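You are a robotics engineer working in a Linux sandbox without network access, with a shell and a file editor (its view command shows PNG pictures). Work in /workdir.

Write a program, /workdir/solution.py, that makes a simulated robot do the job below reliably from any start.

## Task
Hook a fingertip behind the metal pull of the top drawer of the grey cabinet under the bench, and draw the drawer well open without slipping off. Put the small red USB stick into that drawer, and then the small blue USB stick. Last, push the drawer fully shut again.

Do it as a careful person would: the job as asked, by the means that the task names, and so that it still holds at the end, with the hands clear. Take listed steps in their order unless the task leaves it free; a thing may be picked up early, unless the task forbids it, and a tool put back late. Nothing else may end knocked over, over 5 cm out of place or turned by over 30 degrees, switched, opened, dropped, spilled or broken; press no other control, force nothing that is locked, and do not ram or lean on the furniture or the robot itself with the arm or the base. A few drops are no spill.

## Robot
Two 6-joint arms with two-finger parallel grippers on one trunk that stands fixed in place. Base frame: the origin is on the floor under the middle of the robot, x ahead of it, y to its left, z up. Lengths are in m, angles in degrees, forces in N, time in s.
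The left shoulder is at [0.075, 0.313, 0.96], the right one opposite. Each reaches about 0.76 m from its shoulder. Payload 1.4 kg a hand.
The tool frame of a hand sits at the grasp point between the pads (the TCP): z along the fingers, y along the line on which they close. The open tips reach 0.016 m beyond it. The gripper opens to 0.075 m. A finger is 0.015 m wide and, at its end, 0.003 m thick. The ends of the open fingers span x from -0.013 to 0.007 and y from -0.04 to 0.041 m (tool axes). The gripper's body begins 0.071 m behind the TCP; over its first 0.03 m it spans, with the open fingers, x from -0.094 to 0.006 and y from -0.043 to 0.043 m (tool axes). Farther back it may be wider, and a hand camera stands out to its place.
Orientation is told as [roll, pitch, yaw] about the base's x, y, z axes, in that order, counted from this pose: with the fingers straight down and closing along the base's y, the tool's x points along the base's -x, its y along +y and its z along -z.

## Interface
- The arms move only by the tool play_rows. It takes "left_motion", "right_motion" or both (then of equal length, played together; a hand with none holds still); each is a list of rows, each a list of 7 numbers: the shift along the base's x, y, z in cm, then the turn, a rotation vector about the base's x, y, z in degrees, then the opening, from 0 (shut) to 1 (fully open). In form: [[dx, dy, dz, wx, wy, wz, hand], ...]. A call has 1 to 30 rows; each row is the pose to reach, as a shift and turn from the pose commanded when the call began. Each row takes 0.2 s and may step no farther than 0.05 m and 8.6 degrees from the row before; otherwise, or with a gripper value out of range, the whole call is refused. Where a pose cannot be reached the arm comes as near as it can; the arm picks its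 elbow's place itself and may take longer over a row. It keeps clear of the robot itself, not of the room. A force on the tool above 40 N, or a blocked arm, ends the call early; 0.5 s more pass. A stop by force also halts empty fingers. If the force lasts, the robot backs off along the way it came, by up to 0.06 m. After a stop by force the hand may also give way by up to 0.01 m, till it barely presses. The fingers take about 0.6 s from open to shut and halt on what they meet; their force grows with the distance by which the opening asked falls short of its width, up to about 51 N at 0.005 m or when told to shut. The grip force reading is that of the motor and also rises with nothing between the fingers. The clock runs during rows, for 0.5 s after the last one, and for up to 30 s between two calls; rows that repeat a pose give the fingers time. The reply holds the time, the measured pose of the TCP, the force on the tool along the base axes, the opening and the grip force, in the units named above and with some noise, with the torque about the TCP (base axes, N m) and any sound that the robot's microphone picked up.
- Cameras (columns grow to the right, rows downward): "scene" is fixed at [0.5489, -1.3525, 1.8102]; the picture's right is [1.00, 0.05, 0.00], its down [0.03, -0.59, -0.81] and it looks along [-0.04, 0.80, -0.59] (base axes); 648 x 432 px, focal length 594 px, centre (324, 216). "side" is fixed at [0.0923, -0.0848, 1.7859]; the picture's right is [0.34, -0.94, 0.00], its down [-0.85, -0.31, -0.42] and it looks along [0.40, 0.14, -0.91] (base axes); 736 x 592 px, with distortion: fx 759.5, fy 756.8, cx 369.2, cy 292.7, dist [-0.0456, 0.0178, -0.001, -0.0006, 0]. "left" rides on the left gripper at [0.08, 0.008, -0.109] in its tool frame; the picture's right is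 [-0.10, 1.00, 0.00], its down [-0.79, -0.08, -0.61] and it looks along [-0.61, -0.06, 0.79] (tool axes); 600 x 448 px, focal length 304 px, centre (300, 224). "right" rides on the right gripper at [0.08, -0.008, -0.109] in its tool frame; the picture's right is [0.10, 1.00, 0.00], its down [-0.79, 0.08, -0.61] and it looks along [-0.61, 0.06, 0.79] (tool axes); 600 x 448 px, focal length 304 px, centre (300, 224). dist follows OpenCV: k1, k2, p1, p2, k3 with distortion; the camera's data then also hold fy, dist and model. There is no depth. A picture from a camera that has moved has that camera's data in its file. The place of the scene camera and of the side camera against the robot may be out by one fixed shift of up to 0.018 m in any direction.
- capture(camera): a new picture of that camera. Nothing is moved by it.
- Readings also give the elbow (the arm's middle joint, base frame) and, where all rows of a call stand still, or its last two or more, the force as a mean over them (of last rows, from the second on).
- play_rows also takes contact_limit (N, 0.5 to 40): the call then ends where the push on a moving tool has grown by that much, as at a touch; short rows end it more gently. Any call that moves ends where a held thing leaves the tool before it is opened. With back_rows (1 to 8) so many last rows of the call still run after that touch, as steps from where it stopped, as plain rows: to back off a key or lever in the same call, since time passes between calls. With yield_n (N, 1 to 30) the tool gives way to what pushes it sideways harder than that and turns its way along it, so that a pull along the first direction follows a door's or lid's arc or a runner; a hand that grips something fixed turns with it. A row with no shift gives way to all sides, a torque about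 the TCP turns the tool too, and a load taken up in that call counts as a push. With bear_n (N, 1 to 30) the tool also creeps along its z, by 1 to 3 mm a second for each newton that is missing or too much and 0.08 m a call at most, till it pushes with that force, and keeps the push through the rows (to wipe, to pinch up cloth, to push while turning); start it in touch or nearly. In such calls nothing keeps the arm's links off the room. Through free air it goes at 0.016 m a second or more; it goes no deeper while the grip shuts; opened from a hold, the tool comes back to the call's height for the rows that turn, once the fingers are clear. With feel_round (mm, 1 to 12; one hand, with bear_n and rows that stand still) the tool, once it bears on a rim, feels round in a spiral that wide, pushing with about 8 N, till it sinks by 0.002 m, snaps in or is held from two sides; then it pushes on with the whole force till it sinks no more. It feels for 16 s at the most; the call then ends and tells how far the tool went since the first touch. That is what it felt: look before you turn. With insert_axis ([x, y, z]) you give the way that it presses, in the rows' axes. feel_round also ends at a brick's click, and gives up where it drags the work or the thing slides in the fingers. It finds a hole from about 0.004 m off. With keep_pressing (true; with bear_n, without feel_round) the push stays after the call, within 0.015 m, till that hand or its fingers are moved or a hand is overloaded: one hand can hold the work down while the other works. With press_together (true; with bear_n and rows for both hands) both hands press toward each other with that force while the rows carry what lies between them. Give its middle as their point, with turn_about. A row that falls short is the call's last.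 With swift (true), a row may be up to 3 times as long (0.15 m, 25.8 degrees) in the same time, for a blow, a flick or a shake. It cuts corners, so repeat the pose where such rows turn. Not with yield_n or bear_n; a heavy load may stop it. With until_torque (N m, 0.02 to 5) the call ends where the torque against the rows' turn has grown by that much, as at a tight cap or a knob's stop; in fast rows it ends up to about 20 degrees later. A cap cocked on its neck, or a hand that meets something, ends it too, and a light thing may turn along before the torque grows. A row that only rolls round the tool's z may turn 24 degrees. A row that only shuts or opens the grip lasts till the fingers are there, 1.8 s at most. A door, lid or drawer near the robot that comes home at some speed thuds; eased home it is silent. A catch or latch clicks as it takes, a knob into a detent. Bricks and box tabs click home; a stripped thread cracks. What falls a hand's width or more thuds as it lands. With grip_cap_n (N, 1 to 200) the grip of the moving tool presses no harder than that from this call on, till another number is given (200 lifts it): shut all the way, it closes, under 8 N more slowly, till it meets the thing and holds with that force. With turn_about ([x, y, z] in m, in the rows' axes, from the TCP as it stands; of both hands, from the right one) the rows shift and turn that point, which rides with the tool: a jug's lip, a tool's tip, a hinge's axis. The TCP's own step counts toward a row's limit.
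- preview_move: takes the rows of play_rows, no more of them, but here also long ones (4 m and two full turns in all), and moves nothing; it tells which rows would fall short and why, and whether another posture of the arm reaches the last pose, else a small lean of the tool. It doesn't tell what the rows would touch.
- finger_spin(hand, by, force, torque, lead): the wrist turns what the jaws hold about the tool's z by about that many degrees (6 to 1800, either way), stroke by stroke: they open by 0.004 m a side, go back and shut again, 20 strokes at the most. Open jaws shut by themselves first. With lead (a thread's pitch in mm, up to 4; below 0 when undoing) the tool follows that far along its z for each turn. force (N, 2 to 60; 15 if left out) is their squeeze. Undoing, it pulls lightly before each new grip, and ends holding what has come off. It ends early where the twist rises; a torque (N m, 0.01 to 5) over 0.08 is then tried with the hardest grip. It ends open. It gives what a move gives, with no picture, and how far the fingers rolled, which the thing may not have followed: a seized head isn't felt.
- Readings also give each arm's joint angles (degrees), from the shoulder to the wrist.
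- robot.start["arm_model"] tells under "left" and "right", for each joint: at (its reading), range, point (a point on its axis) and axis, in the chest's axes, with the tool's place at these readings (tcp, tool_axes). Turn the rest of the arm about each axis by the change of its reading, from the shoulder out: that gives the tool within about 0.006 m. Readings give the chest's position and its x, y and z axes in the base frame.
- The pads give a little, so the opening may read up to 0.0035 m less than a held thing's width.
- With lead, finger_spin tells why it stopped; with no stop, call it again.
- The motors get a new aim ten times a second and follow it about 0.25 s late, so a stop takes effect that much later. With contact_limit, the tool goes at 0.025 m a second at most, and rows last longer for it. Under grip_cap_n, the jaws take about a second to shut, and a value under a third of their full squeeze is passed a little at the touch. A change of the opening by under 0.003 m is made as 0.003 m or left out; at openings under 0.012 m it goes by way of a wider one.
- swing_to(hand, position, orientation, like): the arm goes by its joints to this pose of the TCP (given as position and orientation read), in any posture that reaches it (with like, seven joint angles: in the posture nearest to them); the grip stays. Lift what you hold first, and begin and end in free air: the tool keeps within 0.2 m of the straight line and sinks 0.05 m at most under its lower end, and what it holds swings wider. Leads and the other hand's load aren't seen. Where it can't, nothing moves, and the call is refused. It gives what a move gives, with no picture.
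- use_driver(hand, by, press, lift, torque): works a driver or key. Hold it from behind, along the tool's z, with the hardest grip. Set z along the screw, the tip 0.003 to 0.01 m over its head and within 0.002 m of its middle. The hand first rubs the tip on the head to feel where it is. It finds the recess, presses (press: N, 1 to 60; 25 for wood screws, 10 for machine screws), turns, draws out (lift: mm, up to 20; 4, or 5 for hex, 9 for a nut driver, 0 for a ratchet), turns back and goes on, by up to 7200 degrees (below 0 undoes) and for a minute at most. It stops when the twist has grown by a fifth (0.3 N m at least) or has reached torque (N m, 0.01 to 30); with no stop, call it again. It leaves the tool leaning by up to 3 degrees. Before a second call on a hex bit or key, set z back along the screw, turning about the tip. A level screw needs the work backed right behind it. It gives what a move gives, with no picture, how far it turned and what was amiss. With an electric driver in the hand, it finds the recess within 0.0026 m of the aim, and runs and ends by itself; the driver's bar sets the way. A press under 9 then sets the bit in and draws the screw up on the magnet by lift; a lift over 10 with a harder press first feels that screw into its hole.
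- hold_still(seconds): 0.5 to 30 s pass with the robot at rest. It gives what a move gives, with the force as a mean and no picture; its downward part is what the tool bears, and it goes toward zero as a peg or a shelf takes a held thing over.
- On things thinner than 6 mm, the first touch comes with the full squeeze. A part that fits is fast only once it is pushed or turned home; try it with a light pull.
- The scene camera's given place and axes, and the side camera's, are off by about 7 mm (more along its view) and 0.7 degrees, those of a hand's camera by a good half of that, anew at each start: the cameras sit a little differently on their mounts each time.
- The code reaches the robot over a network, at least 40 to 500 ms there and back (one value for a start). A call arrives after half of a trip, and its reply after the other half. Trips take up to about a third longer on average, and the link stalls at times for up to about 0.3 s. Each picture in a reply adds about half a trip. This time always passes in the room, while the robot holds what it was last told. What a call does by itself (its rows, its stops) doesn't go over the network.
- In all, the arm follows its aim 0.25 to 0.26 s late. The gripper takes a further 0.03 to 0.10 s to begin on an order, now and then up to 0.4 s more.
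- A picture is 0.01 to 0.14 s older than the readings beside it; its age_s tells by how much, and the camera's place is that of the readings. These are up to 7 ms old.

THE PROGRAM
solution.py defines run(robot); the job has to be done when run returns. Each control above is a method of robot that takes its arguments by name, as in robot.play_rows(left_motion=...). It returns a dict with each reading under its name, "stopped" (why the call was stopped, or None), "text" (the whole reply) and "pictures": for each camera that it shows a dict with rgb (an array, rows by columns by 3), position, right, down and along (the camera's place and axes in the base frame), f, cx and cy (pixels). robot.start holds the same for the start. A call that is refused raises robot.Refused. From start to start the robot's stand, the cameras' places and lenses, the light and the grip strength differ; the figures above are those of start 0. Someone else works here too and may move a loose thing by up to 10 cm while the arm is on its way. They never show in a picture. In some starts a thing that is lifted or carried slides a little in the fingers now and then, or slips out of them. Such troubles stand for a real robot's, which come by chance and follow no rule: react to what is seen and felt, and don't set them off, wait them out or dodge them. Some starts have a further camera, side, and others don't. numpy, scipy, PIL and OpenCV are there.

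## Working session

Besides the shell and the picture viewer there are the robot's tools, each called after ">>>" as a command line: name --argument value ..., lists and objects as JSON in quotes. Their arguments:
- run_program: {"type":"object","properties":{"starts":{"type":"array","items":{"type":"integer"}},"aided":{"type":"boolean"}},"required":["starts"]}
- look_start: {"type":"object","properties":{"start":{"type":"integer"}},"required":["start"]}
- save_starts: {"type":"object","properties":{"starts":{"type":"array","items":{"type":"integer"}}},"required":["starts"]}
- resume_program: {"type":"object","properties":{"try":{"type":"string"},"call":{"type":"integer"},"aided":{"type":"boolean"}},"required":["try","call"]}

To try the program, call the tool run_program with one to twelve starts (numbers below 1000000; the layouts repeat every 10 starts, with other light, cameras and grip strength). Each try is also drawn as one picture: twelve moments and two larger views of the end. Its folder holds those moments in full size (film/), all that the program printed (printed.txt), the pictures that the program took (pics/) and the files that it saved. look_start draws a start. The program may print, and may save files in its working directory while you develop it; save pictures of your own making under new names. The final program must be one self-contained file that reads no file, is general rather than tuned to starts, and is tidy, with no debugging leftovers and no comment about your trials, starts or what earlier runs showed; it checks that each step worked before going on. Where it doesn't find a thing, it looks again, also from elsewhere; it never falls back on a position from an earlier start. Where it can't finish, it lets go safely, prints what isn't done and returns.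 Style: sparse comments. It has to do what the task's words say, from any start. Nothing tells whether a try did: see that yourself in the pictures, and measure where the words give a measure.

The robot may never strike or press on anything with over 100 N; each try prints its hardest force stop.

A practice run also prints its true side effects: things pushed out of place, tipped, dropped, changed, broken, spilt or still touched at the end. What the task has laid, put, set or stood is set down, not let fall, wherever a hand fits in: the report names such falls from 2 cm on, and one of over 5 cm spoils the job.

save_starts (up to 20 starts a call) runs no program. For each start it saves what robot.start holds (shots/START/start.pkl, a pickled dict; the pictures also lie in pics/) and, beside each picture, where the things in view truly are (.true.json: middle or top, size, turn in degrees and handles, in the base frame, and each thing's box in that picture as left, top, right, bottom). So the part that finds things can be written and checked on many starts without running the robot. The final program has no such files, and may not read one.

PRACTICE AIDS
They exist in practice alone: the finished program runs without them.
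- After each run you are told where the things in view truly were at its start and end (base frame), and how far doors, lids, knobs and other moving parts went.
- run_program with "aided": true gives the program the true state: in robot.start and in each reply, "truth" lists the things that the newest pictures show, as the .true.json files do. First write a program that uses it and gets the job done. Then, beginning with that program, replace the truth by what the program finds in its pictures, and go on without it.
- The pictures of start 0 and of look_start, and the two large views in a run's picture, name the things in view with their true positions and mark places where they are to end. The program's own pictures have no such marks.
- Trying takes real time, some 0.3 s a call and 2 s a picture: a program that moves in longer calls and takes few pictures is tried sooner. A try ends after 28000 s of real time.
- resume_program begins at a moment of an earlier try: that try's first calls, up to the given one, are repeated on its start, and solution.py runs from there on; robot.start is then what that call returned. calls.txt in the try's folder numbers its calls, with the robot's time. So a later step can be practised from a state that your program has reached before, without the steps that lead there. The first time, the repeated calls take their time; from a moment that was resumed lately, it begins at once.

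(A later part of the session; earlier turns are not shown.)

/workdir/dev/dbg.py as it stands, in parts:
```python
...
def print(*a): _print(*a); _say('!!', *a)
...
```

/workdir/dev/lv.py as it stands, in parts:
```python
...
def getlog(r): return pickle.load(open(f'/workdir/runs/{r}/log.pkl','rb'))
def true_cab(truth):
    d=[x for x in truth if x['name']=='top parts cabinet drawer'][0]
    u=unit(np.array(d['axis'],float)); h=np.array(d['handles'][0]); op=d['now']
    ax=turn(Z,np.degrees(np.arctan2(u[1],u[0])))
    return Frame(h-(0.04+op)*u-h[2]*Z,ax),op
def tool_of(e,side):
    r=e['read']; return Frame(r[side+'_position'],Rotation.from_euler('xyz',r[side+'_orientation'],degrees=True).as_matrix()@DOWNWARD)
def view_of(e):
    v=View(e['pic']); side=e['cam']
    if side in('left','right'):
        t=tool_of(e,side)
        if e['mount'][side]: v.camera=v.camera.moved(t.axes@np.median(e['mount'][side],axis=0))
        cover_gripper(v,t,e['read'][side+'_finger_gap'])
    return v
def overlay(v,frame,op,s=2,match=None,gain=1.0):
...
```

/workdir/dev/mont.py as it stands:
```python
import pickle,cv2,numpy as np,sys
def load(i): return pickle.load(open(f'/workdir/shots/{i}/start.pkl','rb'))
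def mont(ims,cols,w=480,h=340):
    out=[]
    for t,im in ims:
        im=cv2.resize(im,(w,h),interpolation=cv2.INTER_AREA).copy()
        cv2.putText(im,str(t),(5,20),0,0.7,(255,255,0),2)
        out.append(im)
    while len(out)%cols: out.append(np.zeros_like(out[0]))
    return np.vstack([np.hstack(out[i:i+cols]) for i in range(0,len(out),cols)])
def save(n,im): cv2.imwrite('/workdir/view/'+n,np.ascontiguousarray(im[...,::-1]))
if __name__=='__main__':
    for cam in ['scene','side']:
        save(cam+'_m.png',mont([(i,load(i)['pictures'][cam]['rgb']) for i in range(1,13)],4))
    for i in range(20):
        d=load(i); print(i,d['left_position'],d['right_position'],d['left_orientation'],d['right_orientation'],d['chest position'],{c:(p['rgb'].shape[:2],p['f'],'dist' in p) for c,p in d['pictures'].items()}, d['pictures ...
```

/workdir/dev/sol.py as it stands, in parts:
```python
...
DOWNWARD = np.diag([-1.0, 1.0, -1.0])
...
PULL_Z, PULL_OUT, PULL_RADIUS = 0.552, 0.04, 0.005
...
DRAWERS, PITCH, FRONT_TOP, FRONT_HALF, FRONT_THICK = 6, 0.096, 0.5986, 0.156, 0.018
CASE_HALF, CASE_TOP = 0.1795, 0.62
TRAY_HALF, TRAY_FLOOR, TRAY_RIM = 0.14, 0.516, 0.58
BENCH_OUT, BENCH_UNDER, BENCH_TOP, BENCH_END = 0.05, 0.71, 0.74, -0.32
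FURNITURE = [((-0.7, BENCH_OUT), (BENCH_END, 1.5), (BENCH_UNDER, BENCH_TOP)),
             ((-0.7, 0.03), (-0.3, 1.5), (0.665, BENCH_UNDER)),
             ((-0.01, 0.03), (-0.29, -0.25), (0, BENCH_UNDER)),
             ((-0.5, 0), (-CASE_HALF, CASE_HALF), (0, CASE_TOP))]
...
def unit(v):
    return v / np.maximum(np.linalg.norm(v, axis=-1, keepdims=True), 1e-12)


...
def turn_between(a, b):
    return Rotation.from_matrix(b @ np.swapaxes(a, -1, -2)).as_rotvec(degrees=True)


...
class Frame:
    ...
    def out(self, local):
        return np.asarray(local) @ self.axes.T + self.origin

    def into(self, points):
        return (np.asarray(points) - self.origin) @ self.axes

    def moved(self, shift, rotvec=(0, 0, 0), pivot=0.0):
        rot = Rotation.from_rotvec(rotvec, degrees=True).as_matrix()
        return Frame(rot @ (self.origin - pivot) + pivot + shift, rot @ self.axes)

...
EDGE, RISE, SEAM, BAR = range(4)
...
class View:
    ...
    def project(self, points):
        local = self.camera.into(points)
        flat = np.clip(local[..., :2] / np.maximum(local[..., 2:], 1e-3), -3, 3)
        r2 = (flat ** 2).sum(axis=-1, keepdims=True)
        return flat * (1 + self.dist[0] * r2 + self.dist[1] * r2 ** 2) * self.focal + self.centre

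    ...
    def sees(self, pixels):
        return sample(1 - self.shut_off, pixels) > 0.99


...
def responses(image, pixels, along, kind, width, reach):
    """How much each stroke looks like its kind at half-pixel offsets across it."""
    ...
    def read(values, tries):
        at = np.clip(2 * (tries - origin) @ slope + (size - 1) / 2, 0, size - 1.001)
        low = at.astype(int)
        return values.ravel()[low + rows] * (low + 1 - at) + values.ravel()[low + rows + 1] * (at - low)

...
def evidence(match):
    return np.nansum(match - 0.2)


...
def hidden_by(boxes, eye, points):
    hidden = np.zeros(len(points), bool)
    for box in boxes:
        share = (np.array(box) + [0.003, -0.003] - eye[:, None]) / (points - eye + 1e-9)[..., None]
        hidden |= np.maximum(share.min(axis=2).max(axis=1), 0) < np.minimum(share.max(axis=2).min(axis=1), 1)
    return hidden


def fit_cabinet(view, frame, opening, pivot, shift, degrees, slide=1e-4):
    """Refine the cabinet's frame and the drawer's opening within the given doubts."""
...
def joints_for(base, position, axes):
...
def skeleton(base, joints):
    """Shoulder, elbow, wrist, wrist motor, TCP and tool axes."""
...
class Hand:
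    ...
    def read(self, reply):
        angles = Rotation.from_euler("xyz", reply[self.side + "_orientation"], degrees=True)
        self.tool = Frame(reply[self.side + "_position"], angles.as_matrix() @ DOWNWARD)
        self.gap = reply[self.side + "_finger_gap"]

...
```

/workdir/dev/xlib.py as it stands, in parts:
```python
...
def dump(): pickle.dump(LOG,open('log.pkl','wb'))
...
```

View /workdir/view/a.png

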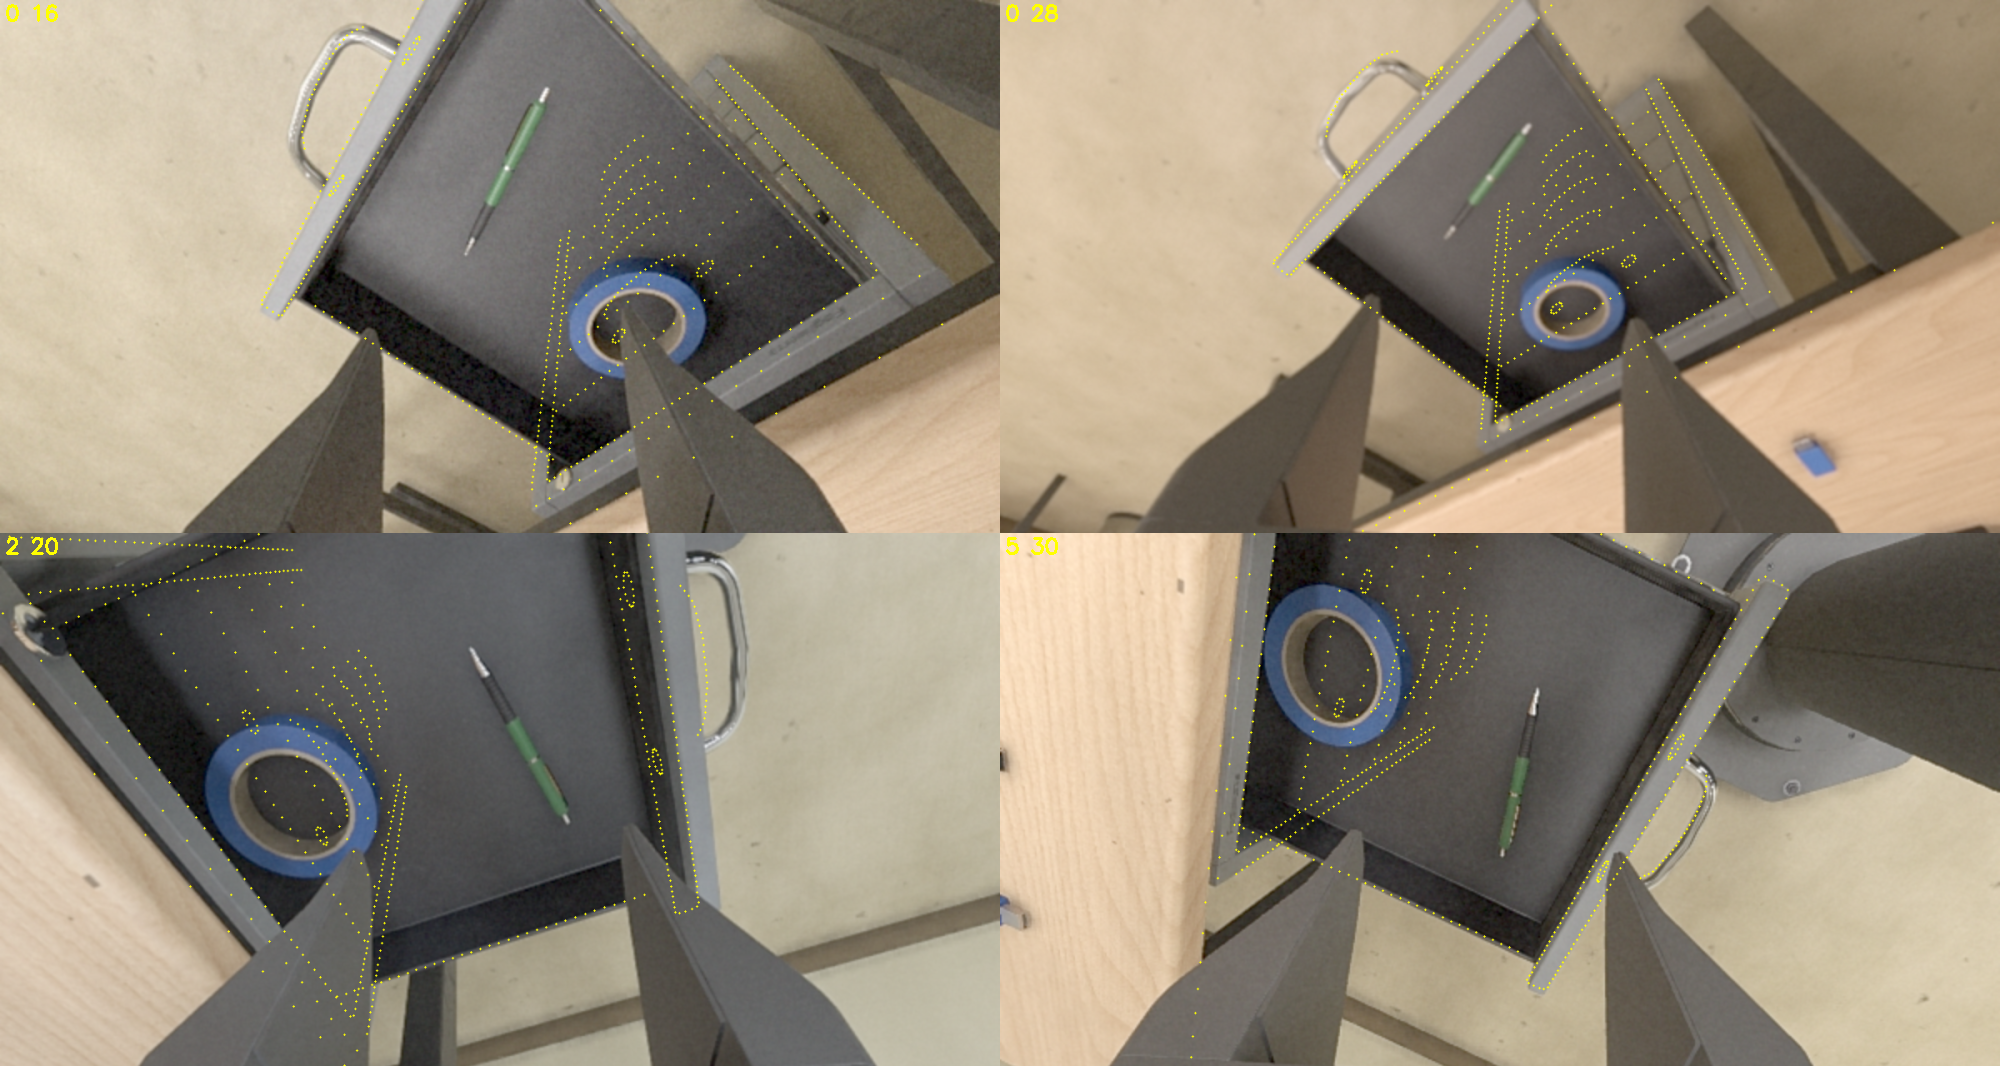

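```bash
cd /workdir/dev && cat > c2.py <<'EOF'
from lv import *
C=pickle.load(open('c1.pkl','rb'))
def base_of(r,side):
    st=pickle.load(open(f'/workdir/shots/{r.split("start")[1]}/start.pkl','rb'))
    return st["chest position"] + np.array(st["arm_model"][side]["point"][0]) * [1, 1, 0]
def corrected(base,t,x):
    q=joints_for(base,t.origin,t.axes); p,a=skeleton(base,q+x[:6])[4:]
    return Frame(p,a@Rotation.from_rotvec(x[6:9],degrees=True).as_matrix())
if __name__=='__main__':
  OFF={}
  for r in ['013_start%d'%s for s in (0,1,2,3,5)]:
    L=getlog(r)
    for side in('left','right'):
        base=base_of(r,side); obs=[]
        for k,e in enumerate(L):
            if (r,k) in C and e['cam']==side:
                f,op=true_cab(e['truth'])
                if op>0.01 or C[r,k][3]<30: continue
                g=Frame(*C[r,k][:2]); t=tool_of(e,side)
                obs.append((t,Frame(f.out(g.into(t.origin)),f.axes@g.axes.T@t.axes),f.out([0.02,0,0.5])))
        def res(x,raw=False):
            o=[]
            for t,T,c in obs:
                P=corrected(base,t,x)
                o.append(np.r_[(P.out(T.into(c))-c)*1e3,turn_between(P.axes,T.axes)])
            o=np.array(o)
            return o if raw else np.r_[(o/[2,2,2,.5,.5,.5]).ravel(),x/[1,1,1,3,3,3,.4,.4,.4]]
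        x=least_squares(res,np.zeros(9),loss='soft_l1').x; OFF[r,side]=x
        print(r[-1],side[0],len(obs),x.round(1),'before',np.sqrt((res(0*x,1)**2).mean(0)).round(1),'after',np.sqrt((res(x,1)**2).mean(0)).round(1))
  pickle.dump(OFF,open('c2.pkl','wb'))
EOF
python3 c2.py
```

```text
0 l 9 [-0.2  1.1 -2.   2.4  2.9 -0.1  0.  -0.5  0. ] before [ 6.3 22.2  4.4  3.4  0.8  0.8] after [1.5 1.8 2.4 0.3 0.2 0.4]
0 r 7 [ 0.3 -0.  -0.3  0.7 -1.5 -1.8 -0.1  0.2 -0. ] before [2.1 7.3 4.7 1.8 0.6 1.8] after [0.9 1.7 4.3 0.1 0.1 0.5]
1 l 8 [ 2.3  3.2 -4.9  6.  -2.7  3.3 -0.1 -0.2  0.1] before [23.3 17.6 19.1  1.5  5.4  1.7] after [2.3 1.7 2.5 0.2 0.4 0.6]
1 r 7 [ 0.8 -2.9  4.5 -4.5 -1.2  2.4 -0.4 -0.   0.1] before [13.3  7.9 14.8  1.6  2.6  2.1] after [1.4 2.1 3.6 0.2 0.3 0.8]
2 l 8 [ 0.9  0.9 -0.8  1.9  0.2 -0.6  0.2 -0.5  0. ] before [ 3.1 15.3  9.6  1.3  1.4  1.4] after [2.  1.4 0.7 0.3 0.2 0.6]
2 r 8 [-0.4 -0.4  0.7 -1.1  1.4 -2.1 -0.2 -0.1 -0. ] before [ 3.  11.3  5.8  1.3  0.7  1.6] after [0.8 1.9 4.1 0.1 0.2 0.6]
3 l 10 [ 0.7 -0.1  0.5 -0.5 -1.2 -1.1 -0.1 -0.1 -0.2] before [4.1 3.3 5.6 1.2 0.6 1.7] after [2.3 1.7 5.2 0.2 0.3 0.7]
3 r 7 [ 0.3 -0.2  0.6 -0.8 -1.1 -2.4  0.2 -0.1 -0.2] before [3.2 3.3 1.9 1.6 1.8 2.2] after [0.9 2.4 1.4 0.2 0.3 0.2]
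5 l 9 [ 1.6 -0.3  1.1 -1.1 -3.1  0.6  0.6 -0.1  0.1] before [ 6.7 10.5  7.1  2.6  1.3  1.1] after [1.5 1.5 1.2 0.2 0.4 0.5]
5 r 7 [-0.1 -0.2  0.5 -0.8 -0.3 -1.  -0.1 -0.4 -0. ] before [5.8 2.3 0.9 0.3 0.7 1. ] after [1.  1.6 0.6 0.1 0.2 0.2]
```

```bash
cd /workdir/dev && python3 - <<'EOF'
from c2 import *
OFF=pickle.load(open('c2.pkl','rb'))
ims=[]
for r,k in (('013_start0',17),('013_start0',28),('013_start2',20),('013_start5',19)):
    e=getlog(r)[k]; v=view_of(e); f,op=true_cab(e['truth']); s=e['cam']; t=tool_of(e,s); T=corrected(base_of(r,s),t,OFF[r,s])
    g=Frame(t.out(T.into(f.origin)),t.axes@T.axes.T@f.axes)
    print(g.into(v.camera.origin))
    ims.append((r[-1]+' '+str(k),overlay(v,g,op,2,None,1.8)[:640]))
save('a.png',mont(ims,2,1000,533))
st=pickle.load(open('/workdir/shots/0/start.pkl','rb')); print(st['arm_model']['left']['range'],st['left_joint angles'])
t=Frame(st['left_position'],Rotation.from_euler('xyz',st['left_orientation'],degrees=True).as_matrix()@DOWNWARD); print(joints_for(base_of('start0','left'),t.origin,t.axes))
EOF
```

```text
[ 0.209 -0.19   0.88 ]
[ 0.348 -0.199  0.986]
[0.187 0.094 0.875]
[ 0.179 -0.114  0.81 ]
[[-148.0, 173.0], [-88.0, 118.0], [0.0, 0.0], [2.0, 175.0], [-88.0, 88.0], [2.0, 178.0], [-118.0, 118.0]] [-40.0, 24.0, 0.0, 80.8, 74.7, 90.7, -39.9]
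[40.024 23.966 67.071 88.386  0.69  39.927]
```

View /workdir/view/a.png

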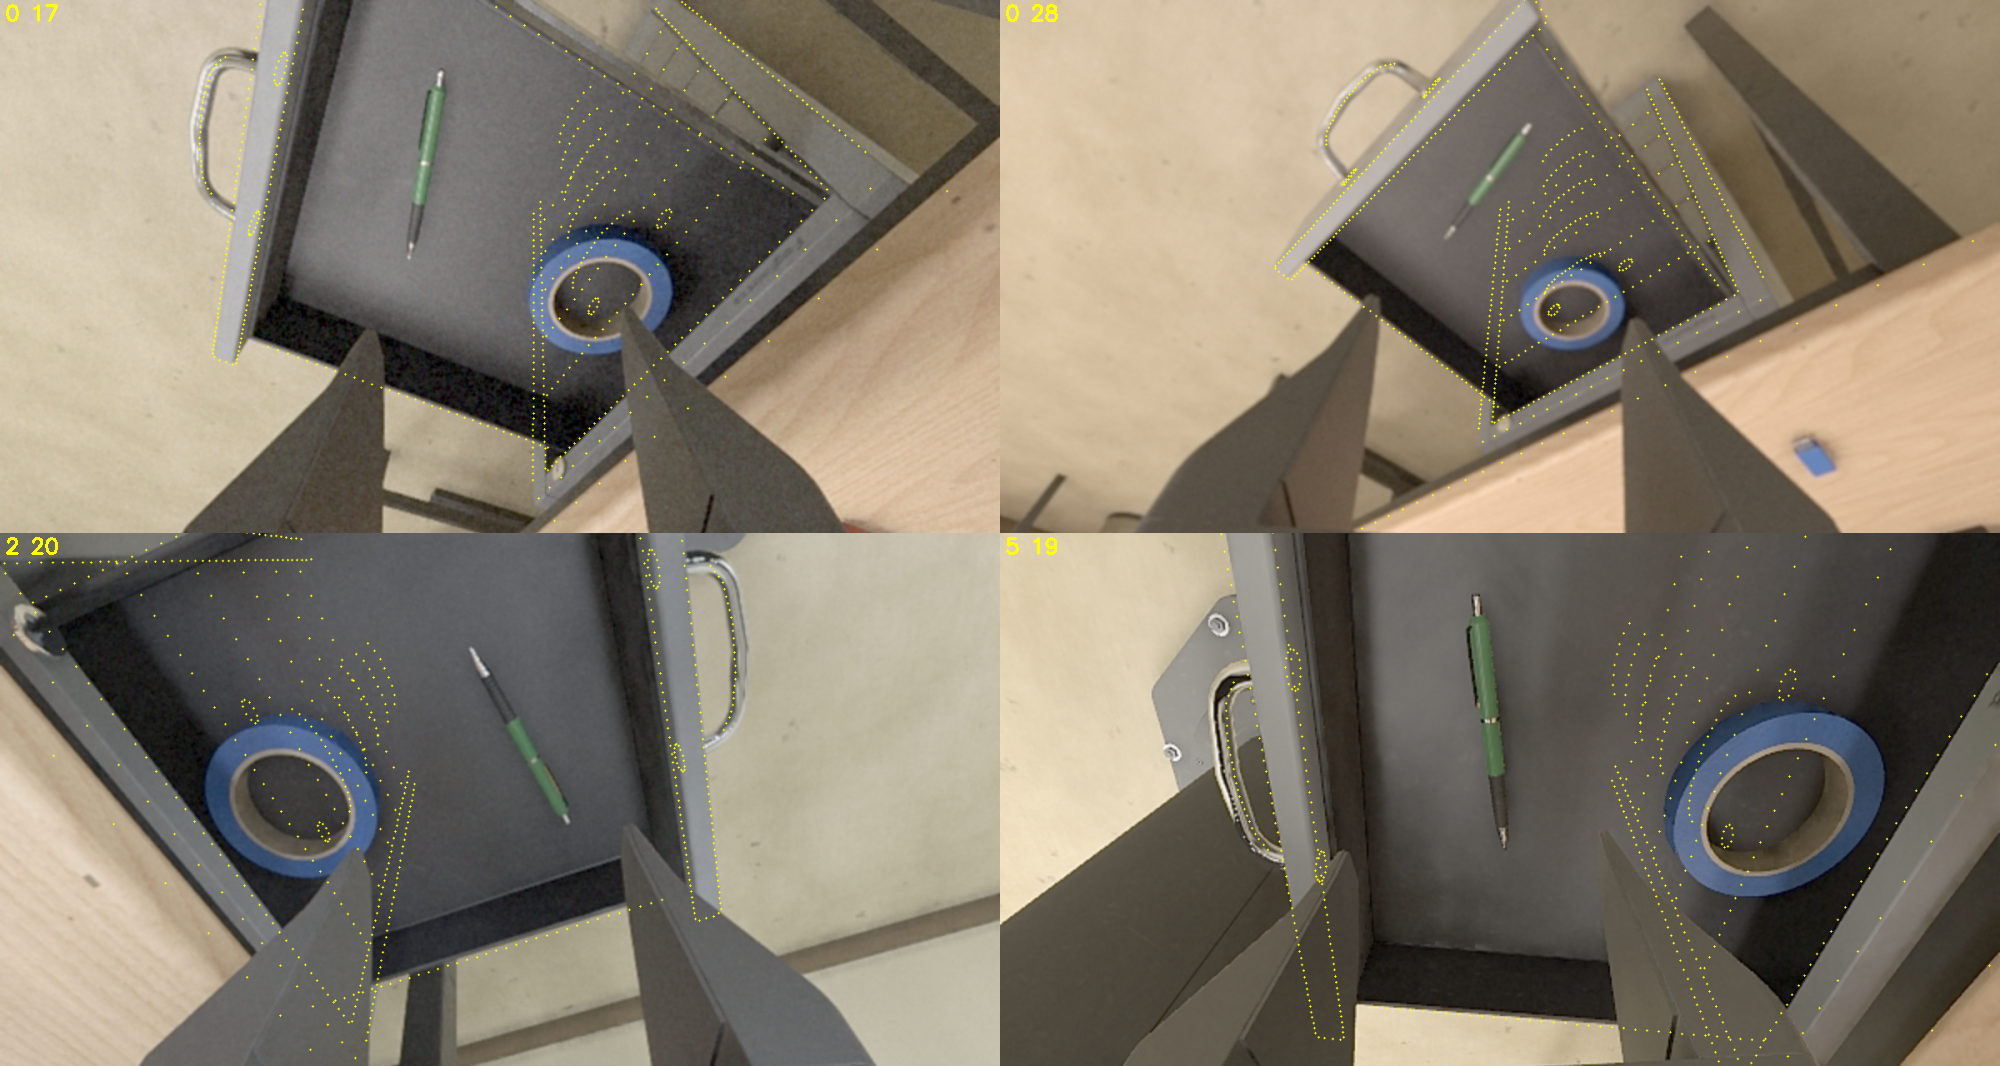

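```bash
cd /workdir/dev && cat > c3.py <<'EOF'
import os; os.environ['OMP_NUM_THREADS']='1'; os.environ['OPENBLAS_NUM_THREADS']='1'
from c2 import *
OFF=pickle.load(open('c2.pkl','rb'))
G0=dict(fx=0,ft=FRONT_TOP,fh=FRONT_HALF,fb=-FRONT_THICK,fbz=FRONT_TOP,ry=0.143,rz=TRAY_RIM,ox=0,oz=FRONT_TOP,cx=0,cz=CASE_TOP,sx=0,sy=CASE_HALF,bx=BENCH_OUT,bz=BENCH_UNDER,sz=FRONT_TOP,sh=FRONT_HALF,smx=0,pitch=PITCH,rr=0.0095,rgy=.055,rgx=0,oy=FRONT_HALF,b2=0.029,b3=0.036)
names=list(G0)
def model(g,drawn):
    g=type('g',(),dict(zip(names,g))); P=[]
    def add(tag,c,n,kind,rad=0,sl=0):
        c=np.array(c,float); s=np.linspace(0,len(c)-1,n*(len(c)-1)+1); p=np.stack([np.interp(s,np.arange(len(c)),a) for a in c.T],1)
        P.append(np.c_[(p[1:]+p[:-1])/2,unit(np.diff(p,axis=0)),np.tile([kind,rad,sl,tag],(len(p)-1,1))])
    add(0,[(g.cx,-.17,g.cz),(g.cx,.17,g.cz)],17,EDGE); add(1,[(g.bx,-.3,g.bz),(g.bx,.4,g.bz)],28,EDGE)
    for k in range(6):
        top,pull=g.sz-k*g.pitch,PULL_Z-k*g.pitch
        add(2,[(x,y,pull) for x,y in [(g.b2,.048),(g.b3,.037),(.04,.015),(.04,-.015),(g.b3,-.037),(g.b2,-.048)]],3,BAR,.005,k==0)
        if drawn and k==0: add(3,[(g.ox,-.15,g.oz),(g.ox,.15,g.oz)],30,EDGE)
        else: add(4,[(g.smx,-.15,top),(g.smx,.15,top)],20,SEAM,.001)
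        for s in(-1,1):
            if drawn and k==0: add(5,[(g.ox,s*g.oy,top),(g.ox,s*g.oy,top-.096)],8,EDGE)
            else: add(6,[(g.smx,s*g.sh,top),(g.smx,s*g.sh,top-.096)],6,SEAM,.0007)
            add(7,[(g.sx,s*g.sy,top),(g.sx,s*g.sy,top-.096)],6,EDGE)
            if k<2: a=np.linspace(0,2*np.pi,13); add(8,np.c_[g.rgx+0*a,s*g.rgy+g.rr*np.cos(a),pull+g.rr*np.sin(a)],1,EDGE,0,k==0)
    if drawn:
        add(9,[(g.fx,-.15,g.ft),(g.fx,.15,g.ft)],40,EDGE,0,1); add(10,[(g.fb,-.15,g.fbz),(g.fb,.15,g.fbz)],40,RISE,0,1)
        for s in(-1,1):
            add(11,[(-.016,s*g.fh,g.ft),(-.002,s*g.fh,g.ft)],3,EDGE,0,1); add(12,[(-.03,s*g.ry,g.rz),(-.28,s*g.ry,g.rz)][::s],30,RISE,0,1)
    return np.concatenate(P)
if __name__=='__main__':
  V=[]; cams={}
  for r in ['013_start%d'%s for s in (0,1,2,3,5)]:
    for k,e in enumerate(getlog(r)):
        if (r,k) not in C: continue
        s=e['cam']; v=view_of(e); del v.rgb; f,op=true_cab(e['truth']); t=tool_of(e,s); T=corrected(base_of(r,s),t,OFF[r,s])
        g=Frame(t.out(T.into(f.origin)),t.axes@T.axes.T@f.axes)
        g1=max((fit_cabinet(v,g,op,t.origin,0.003,0.6) for _ in range(2)),key=lambda x:evidence(x[2]))[0]
        x0=np.r_[(g1.out(g.into(t.origin))-t.origin)*1e3,turn_between(g.axes,g1.axes)]
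        V.append(dict(v=v,g=g,op=op,piv=t.origin,x=x0,cam=cams.setdefault((r,s),len(cams)),f0=v.focal.copy(),key=(r,k)))
  g=np.array(list(G0.values()),float); fs=np.zeros(len(cams)); ng=len(g)
  for it,reach in enumerate((6,6,5,4,4,3,3,3)):
    N=ng+len(cams)+6*len(V); H=np.zeros((N,N)); b=np.zeros(N); st={}
    M={d:[model(g+1e-4*dg,d) for dg in np.r_[np.zeros((1,ng)),np.eye(ng)]] for d in(0,1)}
    for i,w in enumerate(V):
        v=w['v']; op=w['op']; Ms=M[op>.025]; m=Ms[0]; v.focal=w['f0']*(1+fs[w['cam']])
        def pr(m,x): fr=w['g'].moved(x[:3]/1e3,x[3:],w['piv']); return fr.out(m[:,:3]+op*m[:,8:9]*X),fr
        pts,fr=pr(m,w['x']); px=v.project(pts); al=v.project(pts+1e-3*m[:,3:6]@fr.axes.T)-px; sc=v.focal[0]/np.maximum(v.camera.into(pts)[:,2],.03)
        hid=hidden_by(FURNITURE+[((-0.1,op),(-.146,.146),(.5,.583)),((op-.021,op),(-.16,.16),(.5,.6))],fr.into(v.camera.origin),m[:,:3]+op*m[:,8:9]*X)
        ok=v.sees(px)&~hid&(np.linalg.norm(al,axis=1)>2e-4*sc); al=unit(al); ac=al[:,::-1]*[-1,1]
        tb=responses(v.grey,px[ok],al[ok],m[ok,6],np.minimum((m[:,7]*sc)[ok],25),reach)
        j=tb.argmax(1); good=(j>0)&(j<tb.shape[1]-1)&(tb.max(1)>.35); j=np.clip(j,1,tb.shape[1]-2); a=np.arange(len(j))
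        off=(j-2*reach+0.5*(tb[a,j-1]-tb[a,j+1])/np.minimum(tb[a,j-1]-2*tb[a,j]+tb[a,j+1],-1e-6))/2
        idx=np.where(ok)[0][good]; off=off[good]
        for tg in np.unique(m[ok,9]): st.setdefault(int(tg),[0,[]]); st[int(tg)][0]+=(m[ok,9]==tg).sum(); st[int(tg)][1]+=list(off[m[idx,9]==tg])
        J=[(v.project(pr(mm[idx],w['x'])[0])-px[idx])/0.1 for mm in Ms[1:]]+[(px[idx]-v.centre)/100]+[(v.project(pr(m[idx],w['x']+.01*d)[0])-px[idx])/.01 for d in np.eye(6)]
        J=(np.array(J)*ac[idx]).sum(2).T; wt=1/(1+(off/(reach/4))**2)/10
        cols=np.r_[np.arange(ng),ng+w['cam'],ng+len(cams)+6*i+np.arange(6)]
        H[np.ix_(cols,cols)]+=J.T@(J*wt[:,None]); b[cols]+=J.T@(wt*off)
        pw=1/np.array([4,4,4,.7,.7,.7])**2; H[cols[-6:],cols[-6:]]+=pw; b[cols[-6:]]-=pw*w['x']
    k=np.arange(ng); H[k,k]+=1/25; b[k]-=(g-np.array(list(G0.values())))*1e3/25
    k=ng+np.arange(len(cams)); H[k,k]+=1; b[k]-=fs*100
    d=np.linalg.solve(H,b); g+=d[:ng]/1e3; fs+=d[k]/100
    for i,w in enumerate(V): w['x']=w['x']+d[ng+len(cams)+6*i:][:6]
  sd=np.sqrt(np.diag(np.linalg.inv(H)))
  print({n:(round(x*1e3,1),round(s,1)) for n,x,s in zip(names,g.tolist(),sd.tolist())}); print(fs*100)
  for tg,(n,o) in sorted(st.items()): print(tg,n,'%.2f'%(len(o)/n),'mad %.2f'%np.median(np.abs(o)))
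  xs=np.array([w['x'] for w in V]); o=np.array([w['op']>.1 for w in V]); print(xs[o].mean(0),xs[o].std(0),xs[~o].mean(0),xs[~o].std(0))
EOF
time python3 c3.py
```

```text
{'fx': (-2.4, 0.2), 'ft': (596.5, 1.1), 'fh': (156.0, 5.0), 'fb': (-18.5, 0.2), 'fbz': (593.1, 1.0), 'ry': (144.4, 0.3), 'rz': (571.9, 2.2), 'ox': (-2.8, 0.7), 'oz': (597.0, 0.8), 'cx': (-3.6, 0.6), 'cz': (619.1, 0.4), 'sx': (-4.6, 0.6), 'sy': (180.5, 0.4), 'bx': (53.6, 0.5), 'bz': (710.2, 0.4), 'sz': (598.6, 5.0), 'sh': (156.0, 5.0), 'smx': (-0.0, 5.0), 'pitch': (97.0, 0.3), 'rr': (1.4, 0.1), 'rgy': (54.2, 0.2), 'rgx': (-2.7, 0.2), 'oy': (158.1, 0.4), 'b2': (31.0, 0.3), 'b3': (37.0, 0.2)}
[ 0.71   0.333  0.493  0.153  0.229 -0.031  0.244  0.324  0.269  0.131]
0 1940 0.90 mad 0.37
1 1868 0.98 mad 0.14
2 6782 0.91 mad 0.40
3 1972 0.96 mad 0.32
5 602 0.96 mad 0.67
7 5756 0.69 mad 0.18
8 3913 0.88 mad 1.11
9 1594 0.91 mad 0.33
10 2446 0.94 mad 0.36
12 1046 0.89 mad 0.18
[-0.873 -0.126  0.093 -0.088  0.118 -0.016] [1.606 2.036 1.466 0.258 0.244 0.194] [ 0.021 -0.203  0.127  0.016  0.049 -0.01 ] [0.961 1.261 1.19  0.155 0.208 0.182]
real	0m32.862s
user	0m31.363s
sys	0m1.911s
```

```bash
cd /workdir/dev && python3 - <<'EOF'
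s=open('c3.py').read()
s=s.replace("hid=hidden_by(FURNITURE+[((-0.1,op),(-.146,.146),(.5,.583)),((op-.021,op),(-.16,.16),(.5,.6))]","hid=hidden_by(FURNITURE[:3]+[((-.5,-.006),(-.178,.178),(0,.615)),((-0.1,op-.01),(-.143,.143),(.5,.57)),((op-.019,op-.003),(-.156,.156),(.5,.595))]")
s=s.replace("if k<2: a=np.linspace(0,2*np.pi,13); add(8,np.c_[g.rgx+0*a,s*g.rgy+g.rr*np.cos(a),pull+g.rr*np.sin(a)],1,EDGE,0,k==0)","if k<2: add(8,[(.008,s*g.rgy,pull),(.022,s*g.rr,pull)],4,BAR,.005,k==0)").replace("rr=0.0095","rr=.051")
s=s.replace("add(11,","add(13,[(-.03,s*g.wy,g.wz),(-.28,s*g.wy,g.wz)][::-s],30,RISE,0,1); add(11,").replace("rgx=0,","wy=.14,wz=.516,")
s=s.replace("((-0.1,op-.01),(-.143,.143),(.5,.57))","((-0.1,op-.01),(-.143,.143),(.49,.51)),((-0.1,op-.01),(-.146,-.139),(.52,.57)),((-0.1,op-.01),(.139,.146),(.52,.57))")
open('c3.py','w').write(s)
EOF
time python3 c3.py
```

```text
{'fx': (-2.6, 0.2), 'ft': (593.8, 0.7), 'fh': (156.1, 0.5), 'fb': (-18.3, 0.2), 'fbz': (594.0, 0.7), 'ry': (144.2, 0.3), 'rz': (568.3, 0.5), 'ox': (-4.1, 0.6), 'oz': (596.2, 0.7), 'cx': (-4.0, 0.5), 'cz': (619.1, 0.4), 'sx': (-5.0, 0.4), 'sy': (180.6, 0.3), 'bx': (53.5, 0.5), 'bz': (710.3, 0.4), 'sz': (597.0, 0.3), 'sh': (157.5, 0.3), 'smx': (-4.2, 0.3), 'pitch': (96.5, 0.2), 'rr': (52.5, 0.6), 'rgy': (55.7, 0.7), 'wy': (139.6, 0.3), 'wz': (515.4, 0.7), 'oy': (159.0, 0.4), 'b2': (31.0, 0.3), 'b3': (37.0, 0.2)}
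[0.612 0.363 0.406 0.246 0.175 0.094 0.184 0.323 0.165 0.215]
0 1943 0.90 mad 0.37
1 1862 0.98 mad 0.18
2 6777 0.91 mad 0.42
3 1968 0.99 mad 0.16
4 8536 0.68 mad 0.31
5 719 0.97 mad 0.33
6 5465 0.96 mad 0.14
7 6327 0.70 mad 0.20
8 1628 0.21 mad 1.11
9 2359 0.91 mad 0.35
10 2640 0.94 mad 0.34
11 272 0.69 mad 0.35
12 4081 0.92 mad 0.71
13 4283 0.96 mad 0.25
[-0.853 -0.042  0.181 -0.08   0.133 -0.013] [1.48  2.16  1.279 0.292 0.262 0.221] [ 0.15  -0.235  0.136 -0.007  0.071 -0.012] [1.141 1.471 1.192 0.16  0.228 0.185]
real	0m31.750s
user	0m30.315s
sys	0m1.847s
```

```bash
cd /workdir/dev && grep -vE "play|plan_view|fit_cabinet|mount_err" ../runs/012_start0/trace.txt | cut -c1-150 | sed -n 14,90p; python3 - <<'EOF'
from lv import *
L=getlog('012_start0')
ims=[(str(k),e['pic']['rgb']) for k,e in enumerate(L) if 'sight' in e['who']]
save('a.png',mont(ims[:12],4,480,358))
EOF
```

```text
   adopt [0.613 0.046 0.549] [0.0s]
!! Done: open the top drawer
20 PIC 5 side ['views', '<genexpr>', 'fixed_views'] [0.3004, [0.647, 0.152, 0.744], [0.577, 0.223, 0.744]]
   fit_stick 0.37 [-80.4 -49.1 739.7] 1 [0.0s]
22 PIC 6 left ['find_stick', 'look_from', 'look'] [0.3004, [0.647, 0.152, 0.744], [0.577, 0.223, 0.744]]
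   fit_stick 0.35 [ -66.9 -148.7  739.1] 178 [0.0s]
   fit_stick 0.43 [-67.1 -47.  742.6] 180 [0.0s]
   plan_grasp left [-45.  -4.  37.] 0.046 [0.0s]
24 PIC 7 left ['pick', 'sight', 'look'] [0.3004, [0.647, 0.152, 0.744], [0.577, 0.223, 0.744]]
   fit_stick 0.36 [659.  156.2 736.2] 45 [0.0s]
   fit_stick inf [0.0s]
27 PIC 8 left ['pick', 'sight', 'look'] [0.3004, [0.647, 0.152, 0.744], [0.577, 0.223, 0.744]]
   fit_stick 0.96 [659.9 159.5 737.3] 44 [0.0s]
   fit_stick inf [0.0s]
34 PIC 9 left ['pick', 'sight', 'look'] [0.3004, [0.647, 0.152, 0.744], [0.577, 0.223, 0.744]]
   fit_stick 2.46 [665.2 162.8 736.1] 35 [0.0s]
   fit_stick inf [0.0s]
38 PIC 10 left ['pick', 'sight', 'look'] [0.3004, [0.647, 0.152, 0.744], [0.577, 0.223, 0.744]]
   fit_stick 1.39 [664.9 163.3 737.8] 44 [0.0s]
46 PIC 11 left ['pick', 'sight', 'look'] [0.3004, [0.647, 0.152, 0.744], [0.577, 0.223, 0.744]]
   fit_stick 2.26 [663.7 162.4 737.8] 37 [0.0s]
50 PIC 12 left ['pick', 'sight', 'look'] [0.3004, [0.647, 0.152, 0.744], [0.577, 0.223, 0.744]]
   fit_stick 0.44 [659.  158.6 737.6] 45 [0.0s]
   fit_stick inf [0.0s]
57 PIC 13 left ['pick', 'sight', 'look'] [0.3004, [0.647, 0.152, 0.744], [0.577, 0.223, 0.744]]
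   fit_stick 2.79 [659.9 156.6 738.9] 37 [0.0s]
   fit_stick inf [0.0s]
!! Trouble: the red stick is no longer in view
59 PIC 14 side ['views', '<genexpr>', 'fixed_views'] [0.3004, [0.647, 0.152, 0.744], [0.577, 0.223, 0.744]]
   fit_stick inf [0.0s]
60 PIC 15 scene ['views', '<genexpr>', 'fixed_views'] [0.3004, [0.647, 0.152, 0.744], [0.577, 0.223, 0.744]]
   fit_stick 0.45 [-62.2 -48.9 739.8] 2 [0.0s]
63 PIC 16 left ['find_stick', 'look_from', 'look'] [0.3004, [0.647, 0.152, 0.744], [0.577, 0.223, 0.744]]
   fit_stick inf [0.0s]
   fit_stick inf [0.0s]
   fit_stick 0.39 [-66.5 -44.6 741.7] 180 [0.0s]
   plan_grasp left [-45.  -4.  36.] 0.046 [0.0s]
65 PIC 17 left ['pick', 'sight', 'look'] [0.3004, [0.647, 0.152, 0.744], [0.577, 0.223, 0.744]]
   fit_stick 0.49 [657.7 155.3 736.7] 44 [0.0s]
   fit_stick inf [0.0s]
70 PIC 18 left ['pick', 'sight', 'look'] [0.3004, [0.647, 0.152, 0.744], [0.577, 0.223, 0.744]]
   fit_stick 1.23 [660.  159.5 738.6] 44 [0.0s]
   fit_stick inf [0.0s]
77 PIC 19 left ['pick', 'sight', 'look'] [0.3004, [0.647, 0.152, 0.744], [0.577, 0.223, 0.744]]
   fit_stick 2.65 [662.2 159.6 738.4] 32 [0.0s]
   fit_stick inf [0.0s]
!! Trouble: the red stick is no longer in view
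79 PIC 20 side ['views', '<genexpr>', 'fixed_views'] [0.3004, [0.647, 0.152, 0.744], [0.577, 0.223, 0.744]]
   fit_stick inf [0.0s]
80 PIC 21 scene ['views', '<genexpr>', 'fixed_views'] [0.3004, [0.647, 0.152, 0.744], [0.577, 0.223, 0.744]]
   fit_stick 0.45 [-62.2 -49.  739.8] 3 [0.0s]
83 PIC 22 left ['find_stick', 'look_from', 'look'] [0.3004, [0.647, 0.152, 0.744], [0.577, 0.223, 0.744]]
   fit_stick 0.41 [ -65.3 -145.6  737.4] 178 [0.0s]
   fit_stick 0.40 [-66.3 -43.9 739.5] 180 [0.0s]
   plan_grasp left [-45.  -4.  37.] 0.046 [0.0s]
85 PIC 23 left ['pick', 'sight', 'look'] [0.3004, [0.647, 0.152, 0.744], [0.577, 0.223, 0.744]]
   fit_stick 0.46 [657.8 155.5 736.7] 44 [0.0s]
   fit_stick inf [0.0s]
90 PIC 24 left ['pick', 'sight', 'look'] [0.3004, [0.647, 0.152, 0.744], [0.577, 0.223, 0.744]]
   fit_stick 1.10 [662.4 161.6 737.5] 44 [0.0s]
   fit_stick inf [0.0s]
95 PIC 25 left ['pick', 'sight', 'look'] [0.3004, [0.647, 0.152, 0.744], [0.577, 0.223, 0.744]]
   fit_stick 1.78 [652.6 157.  742.1] 41 [0.0s]
   fit_stick inf [0.0s]
98 PIC 26 left ['pick', 'sight', 'look'] [0.3004, [0.647, 0.152, 0.744], [0.577, 0.223, 0.744]]
   fit_stick 0.99 [658.8 157.  739.2] 43 [0.0s]
   fit_stick inf [0.0s]
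104 PIC 27 left ['pick', 'sight', 'look'] [0.3004, [0.647, 0.152, 0.744], [0.577, 0.223, 0.744]]
   fit_stick 2.55 [659.8 158.2 738.6] 34 [0.0s]
   fit_stick inf [0.0s]
!! Trouble: the red stick is no longer in view
106 PIC 28 side ['views', '<genexpr>', 'fixed_views'] [0.3004, [0.647, 0.152, 0.744], [0.577, 0.223, 0.744]]
107 PIC 29 scene ['views', '<genexpr>', 'fixed_views'] [0.3004, [0.647, 0.152, 0.744], [0.577, 0.223, 0.744]]
   fit_stick 0.44 [-62.3 -48.9 739.8] 3 [0.0s]
110 PIC 30 left ['find_stick', 'look_from', 'look'] [0.3004, [0.647, 0.152, 0.744], [0.577, 0.223, 0.744]]
   fit_stick 0.44 [ -67.  -146.8  737.7] 178 [0.0s]
   fit_stick 0.37 [-67.4 -44.7 740.2] 180 [0.0s]
```

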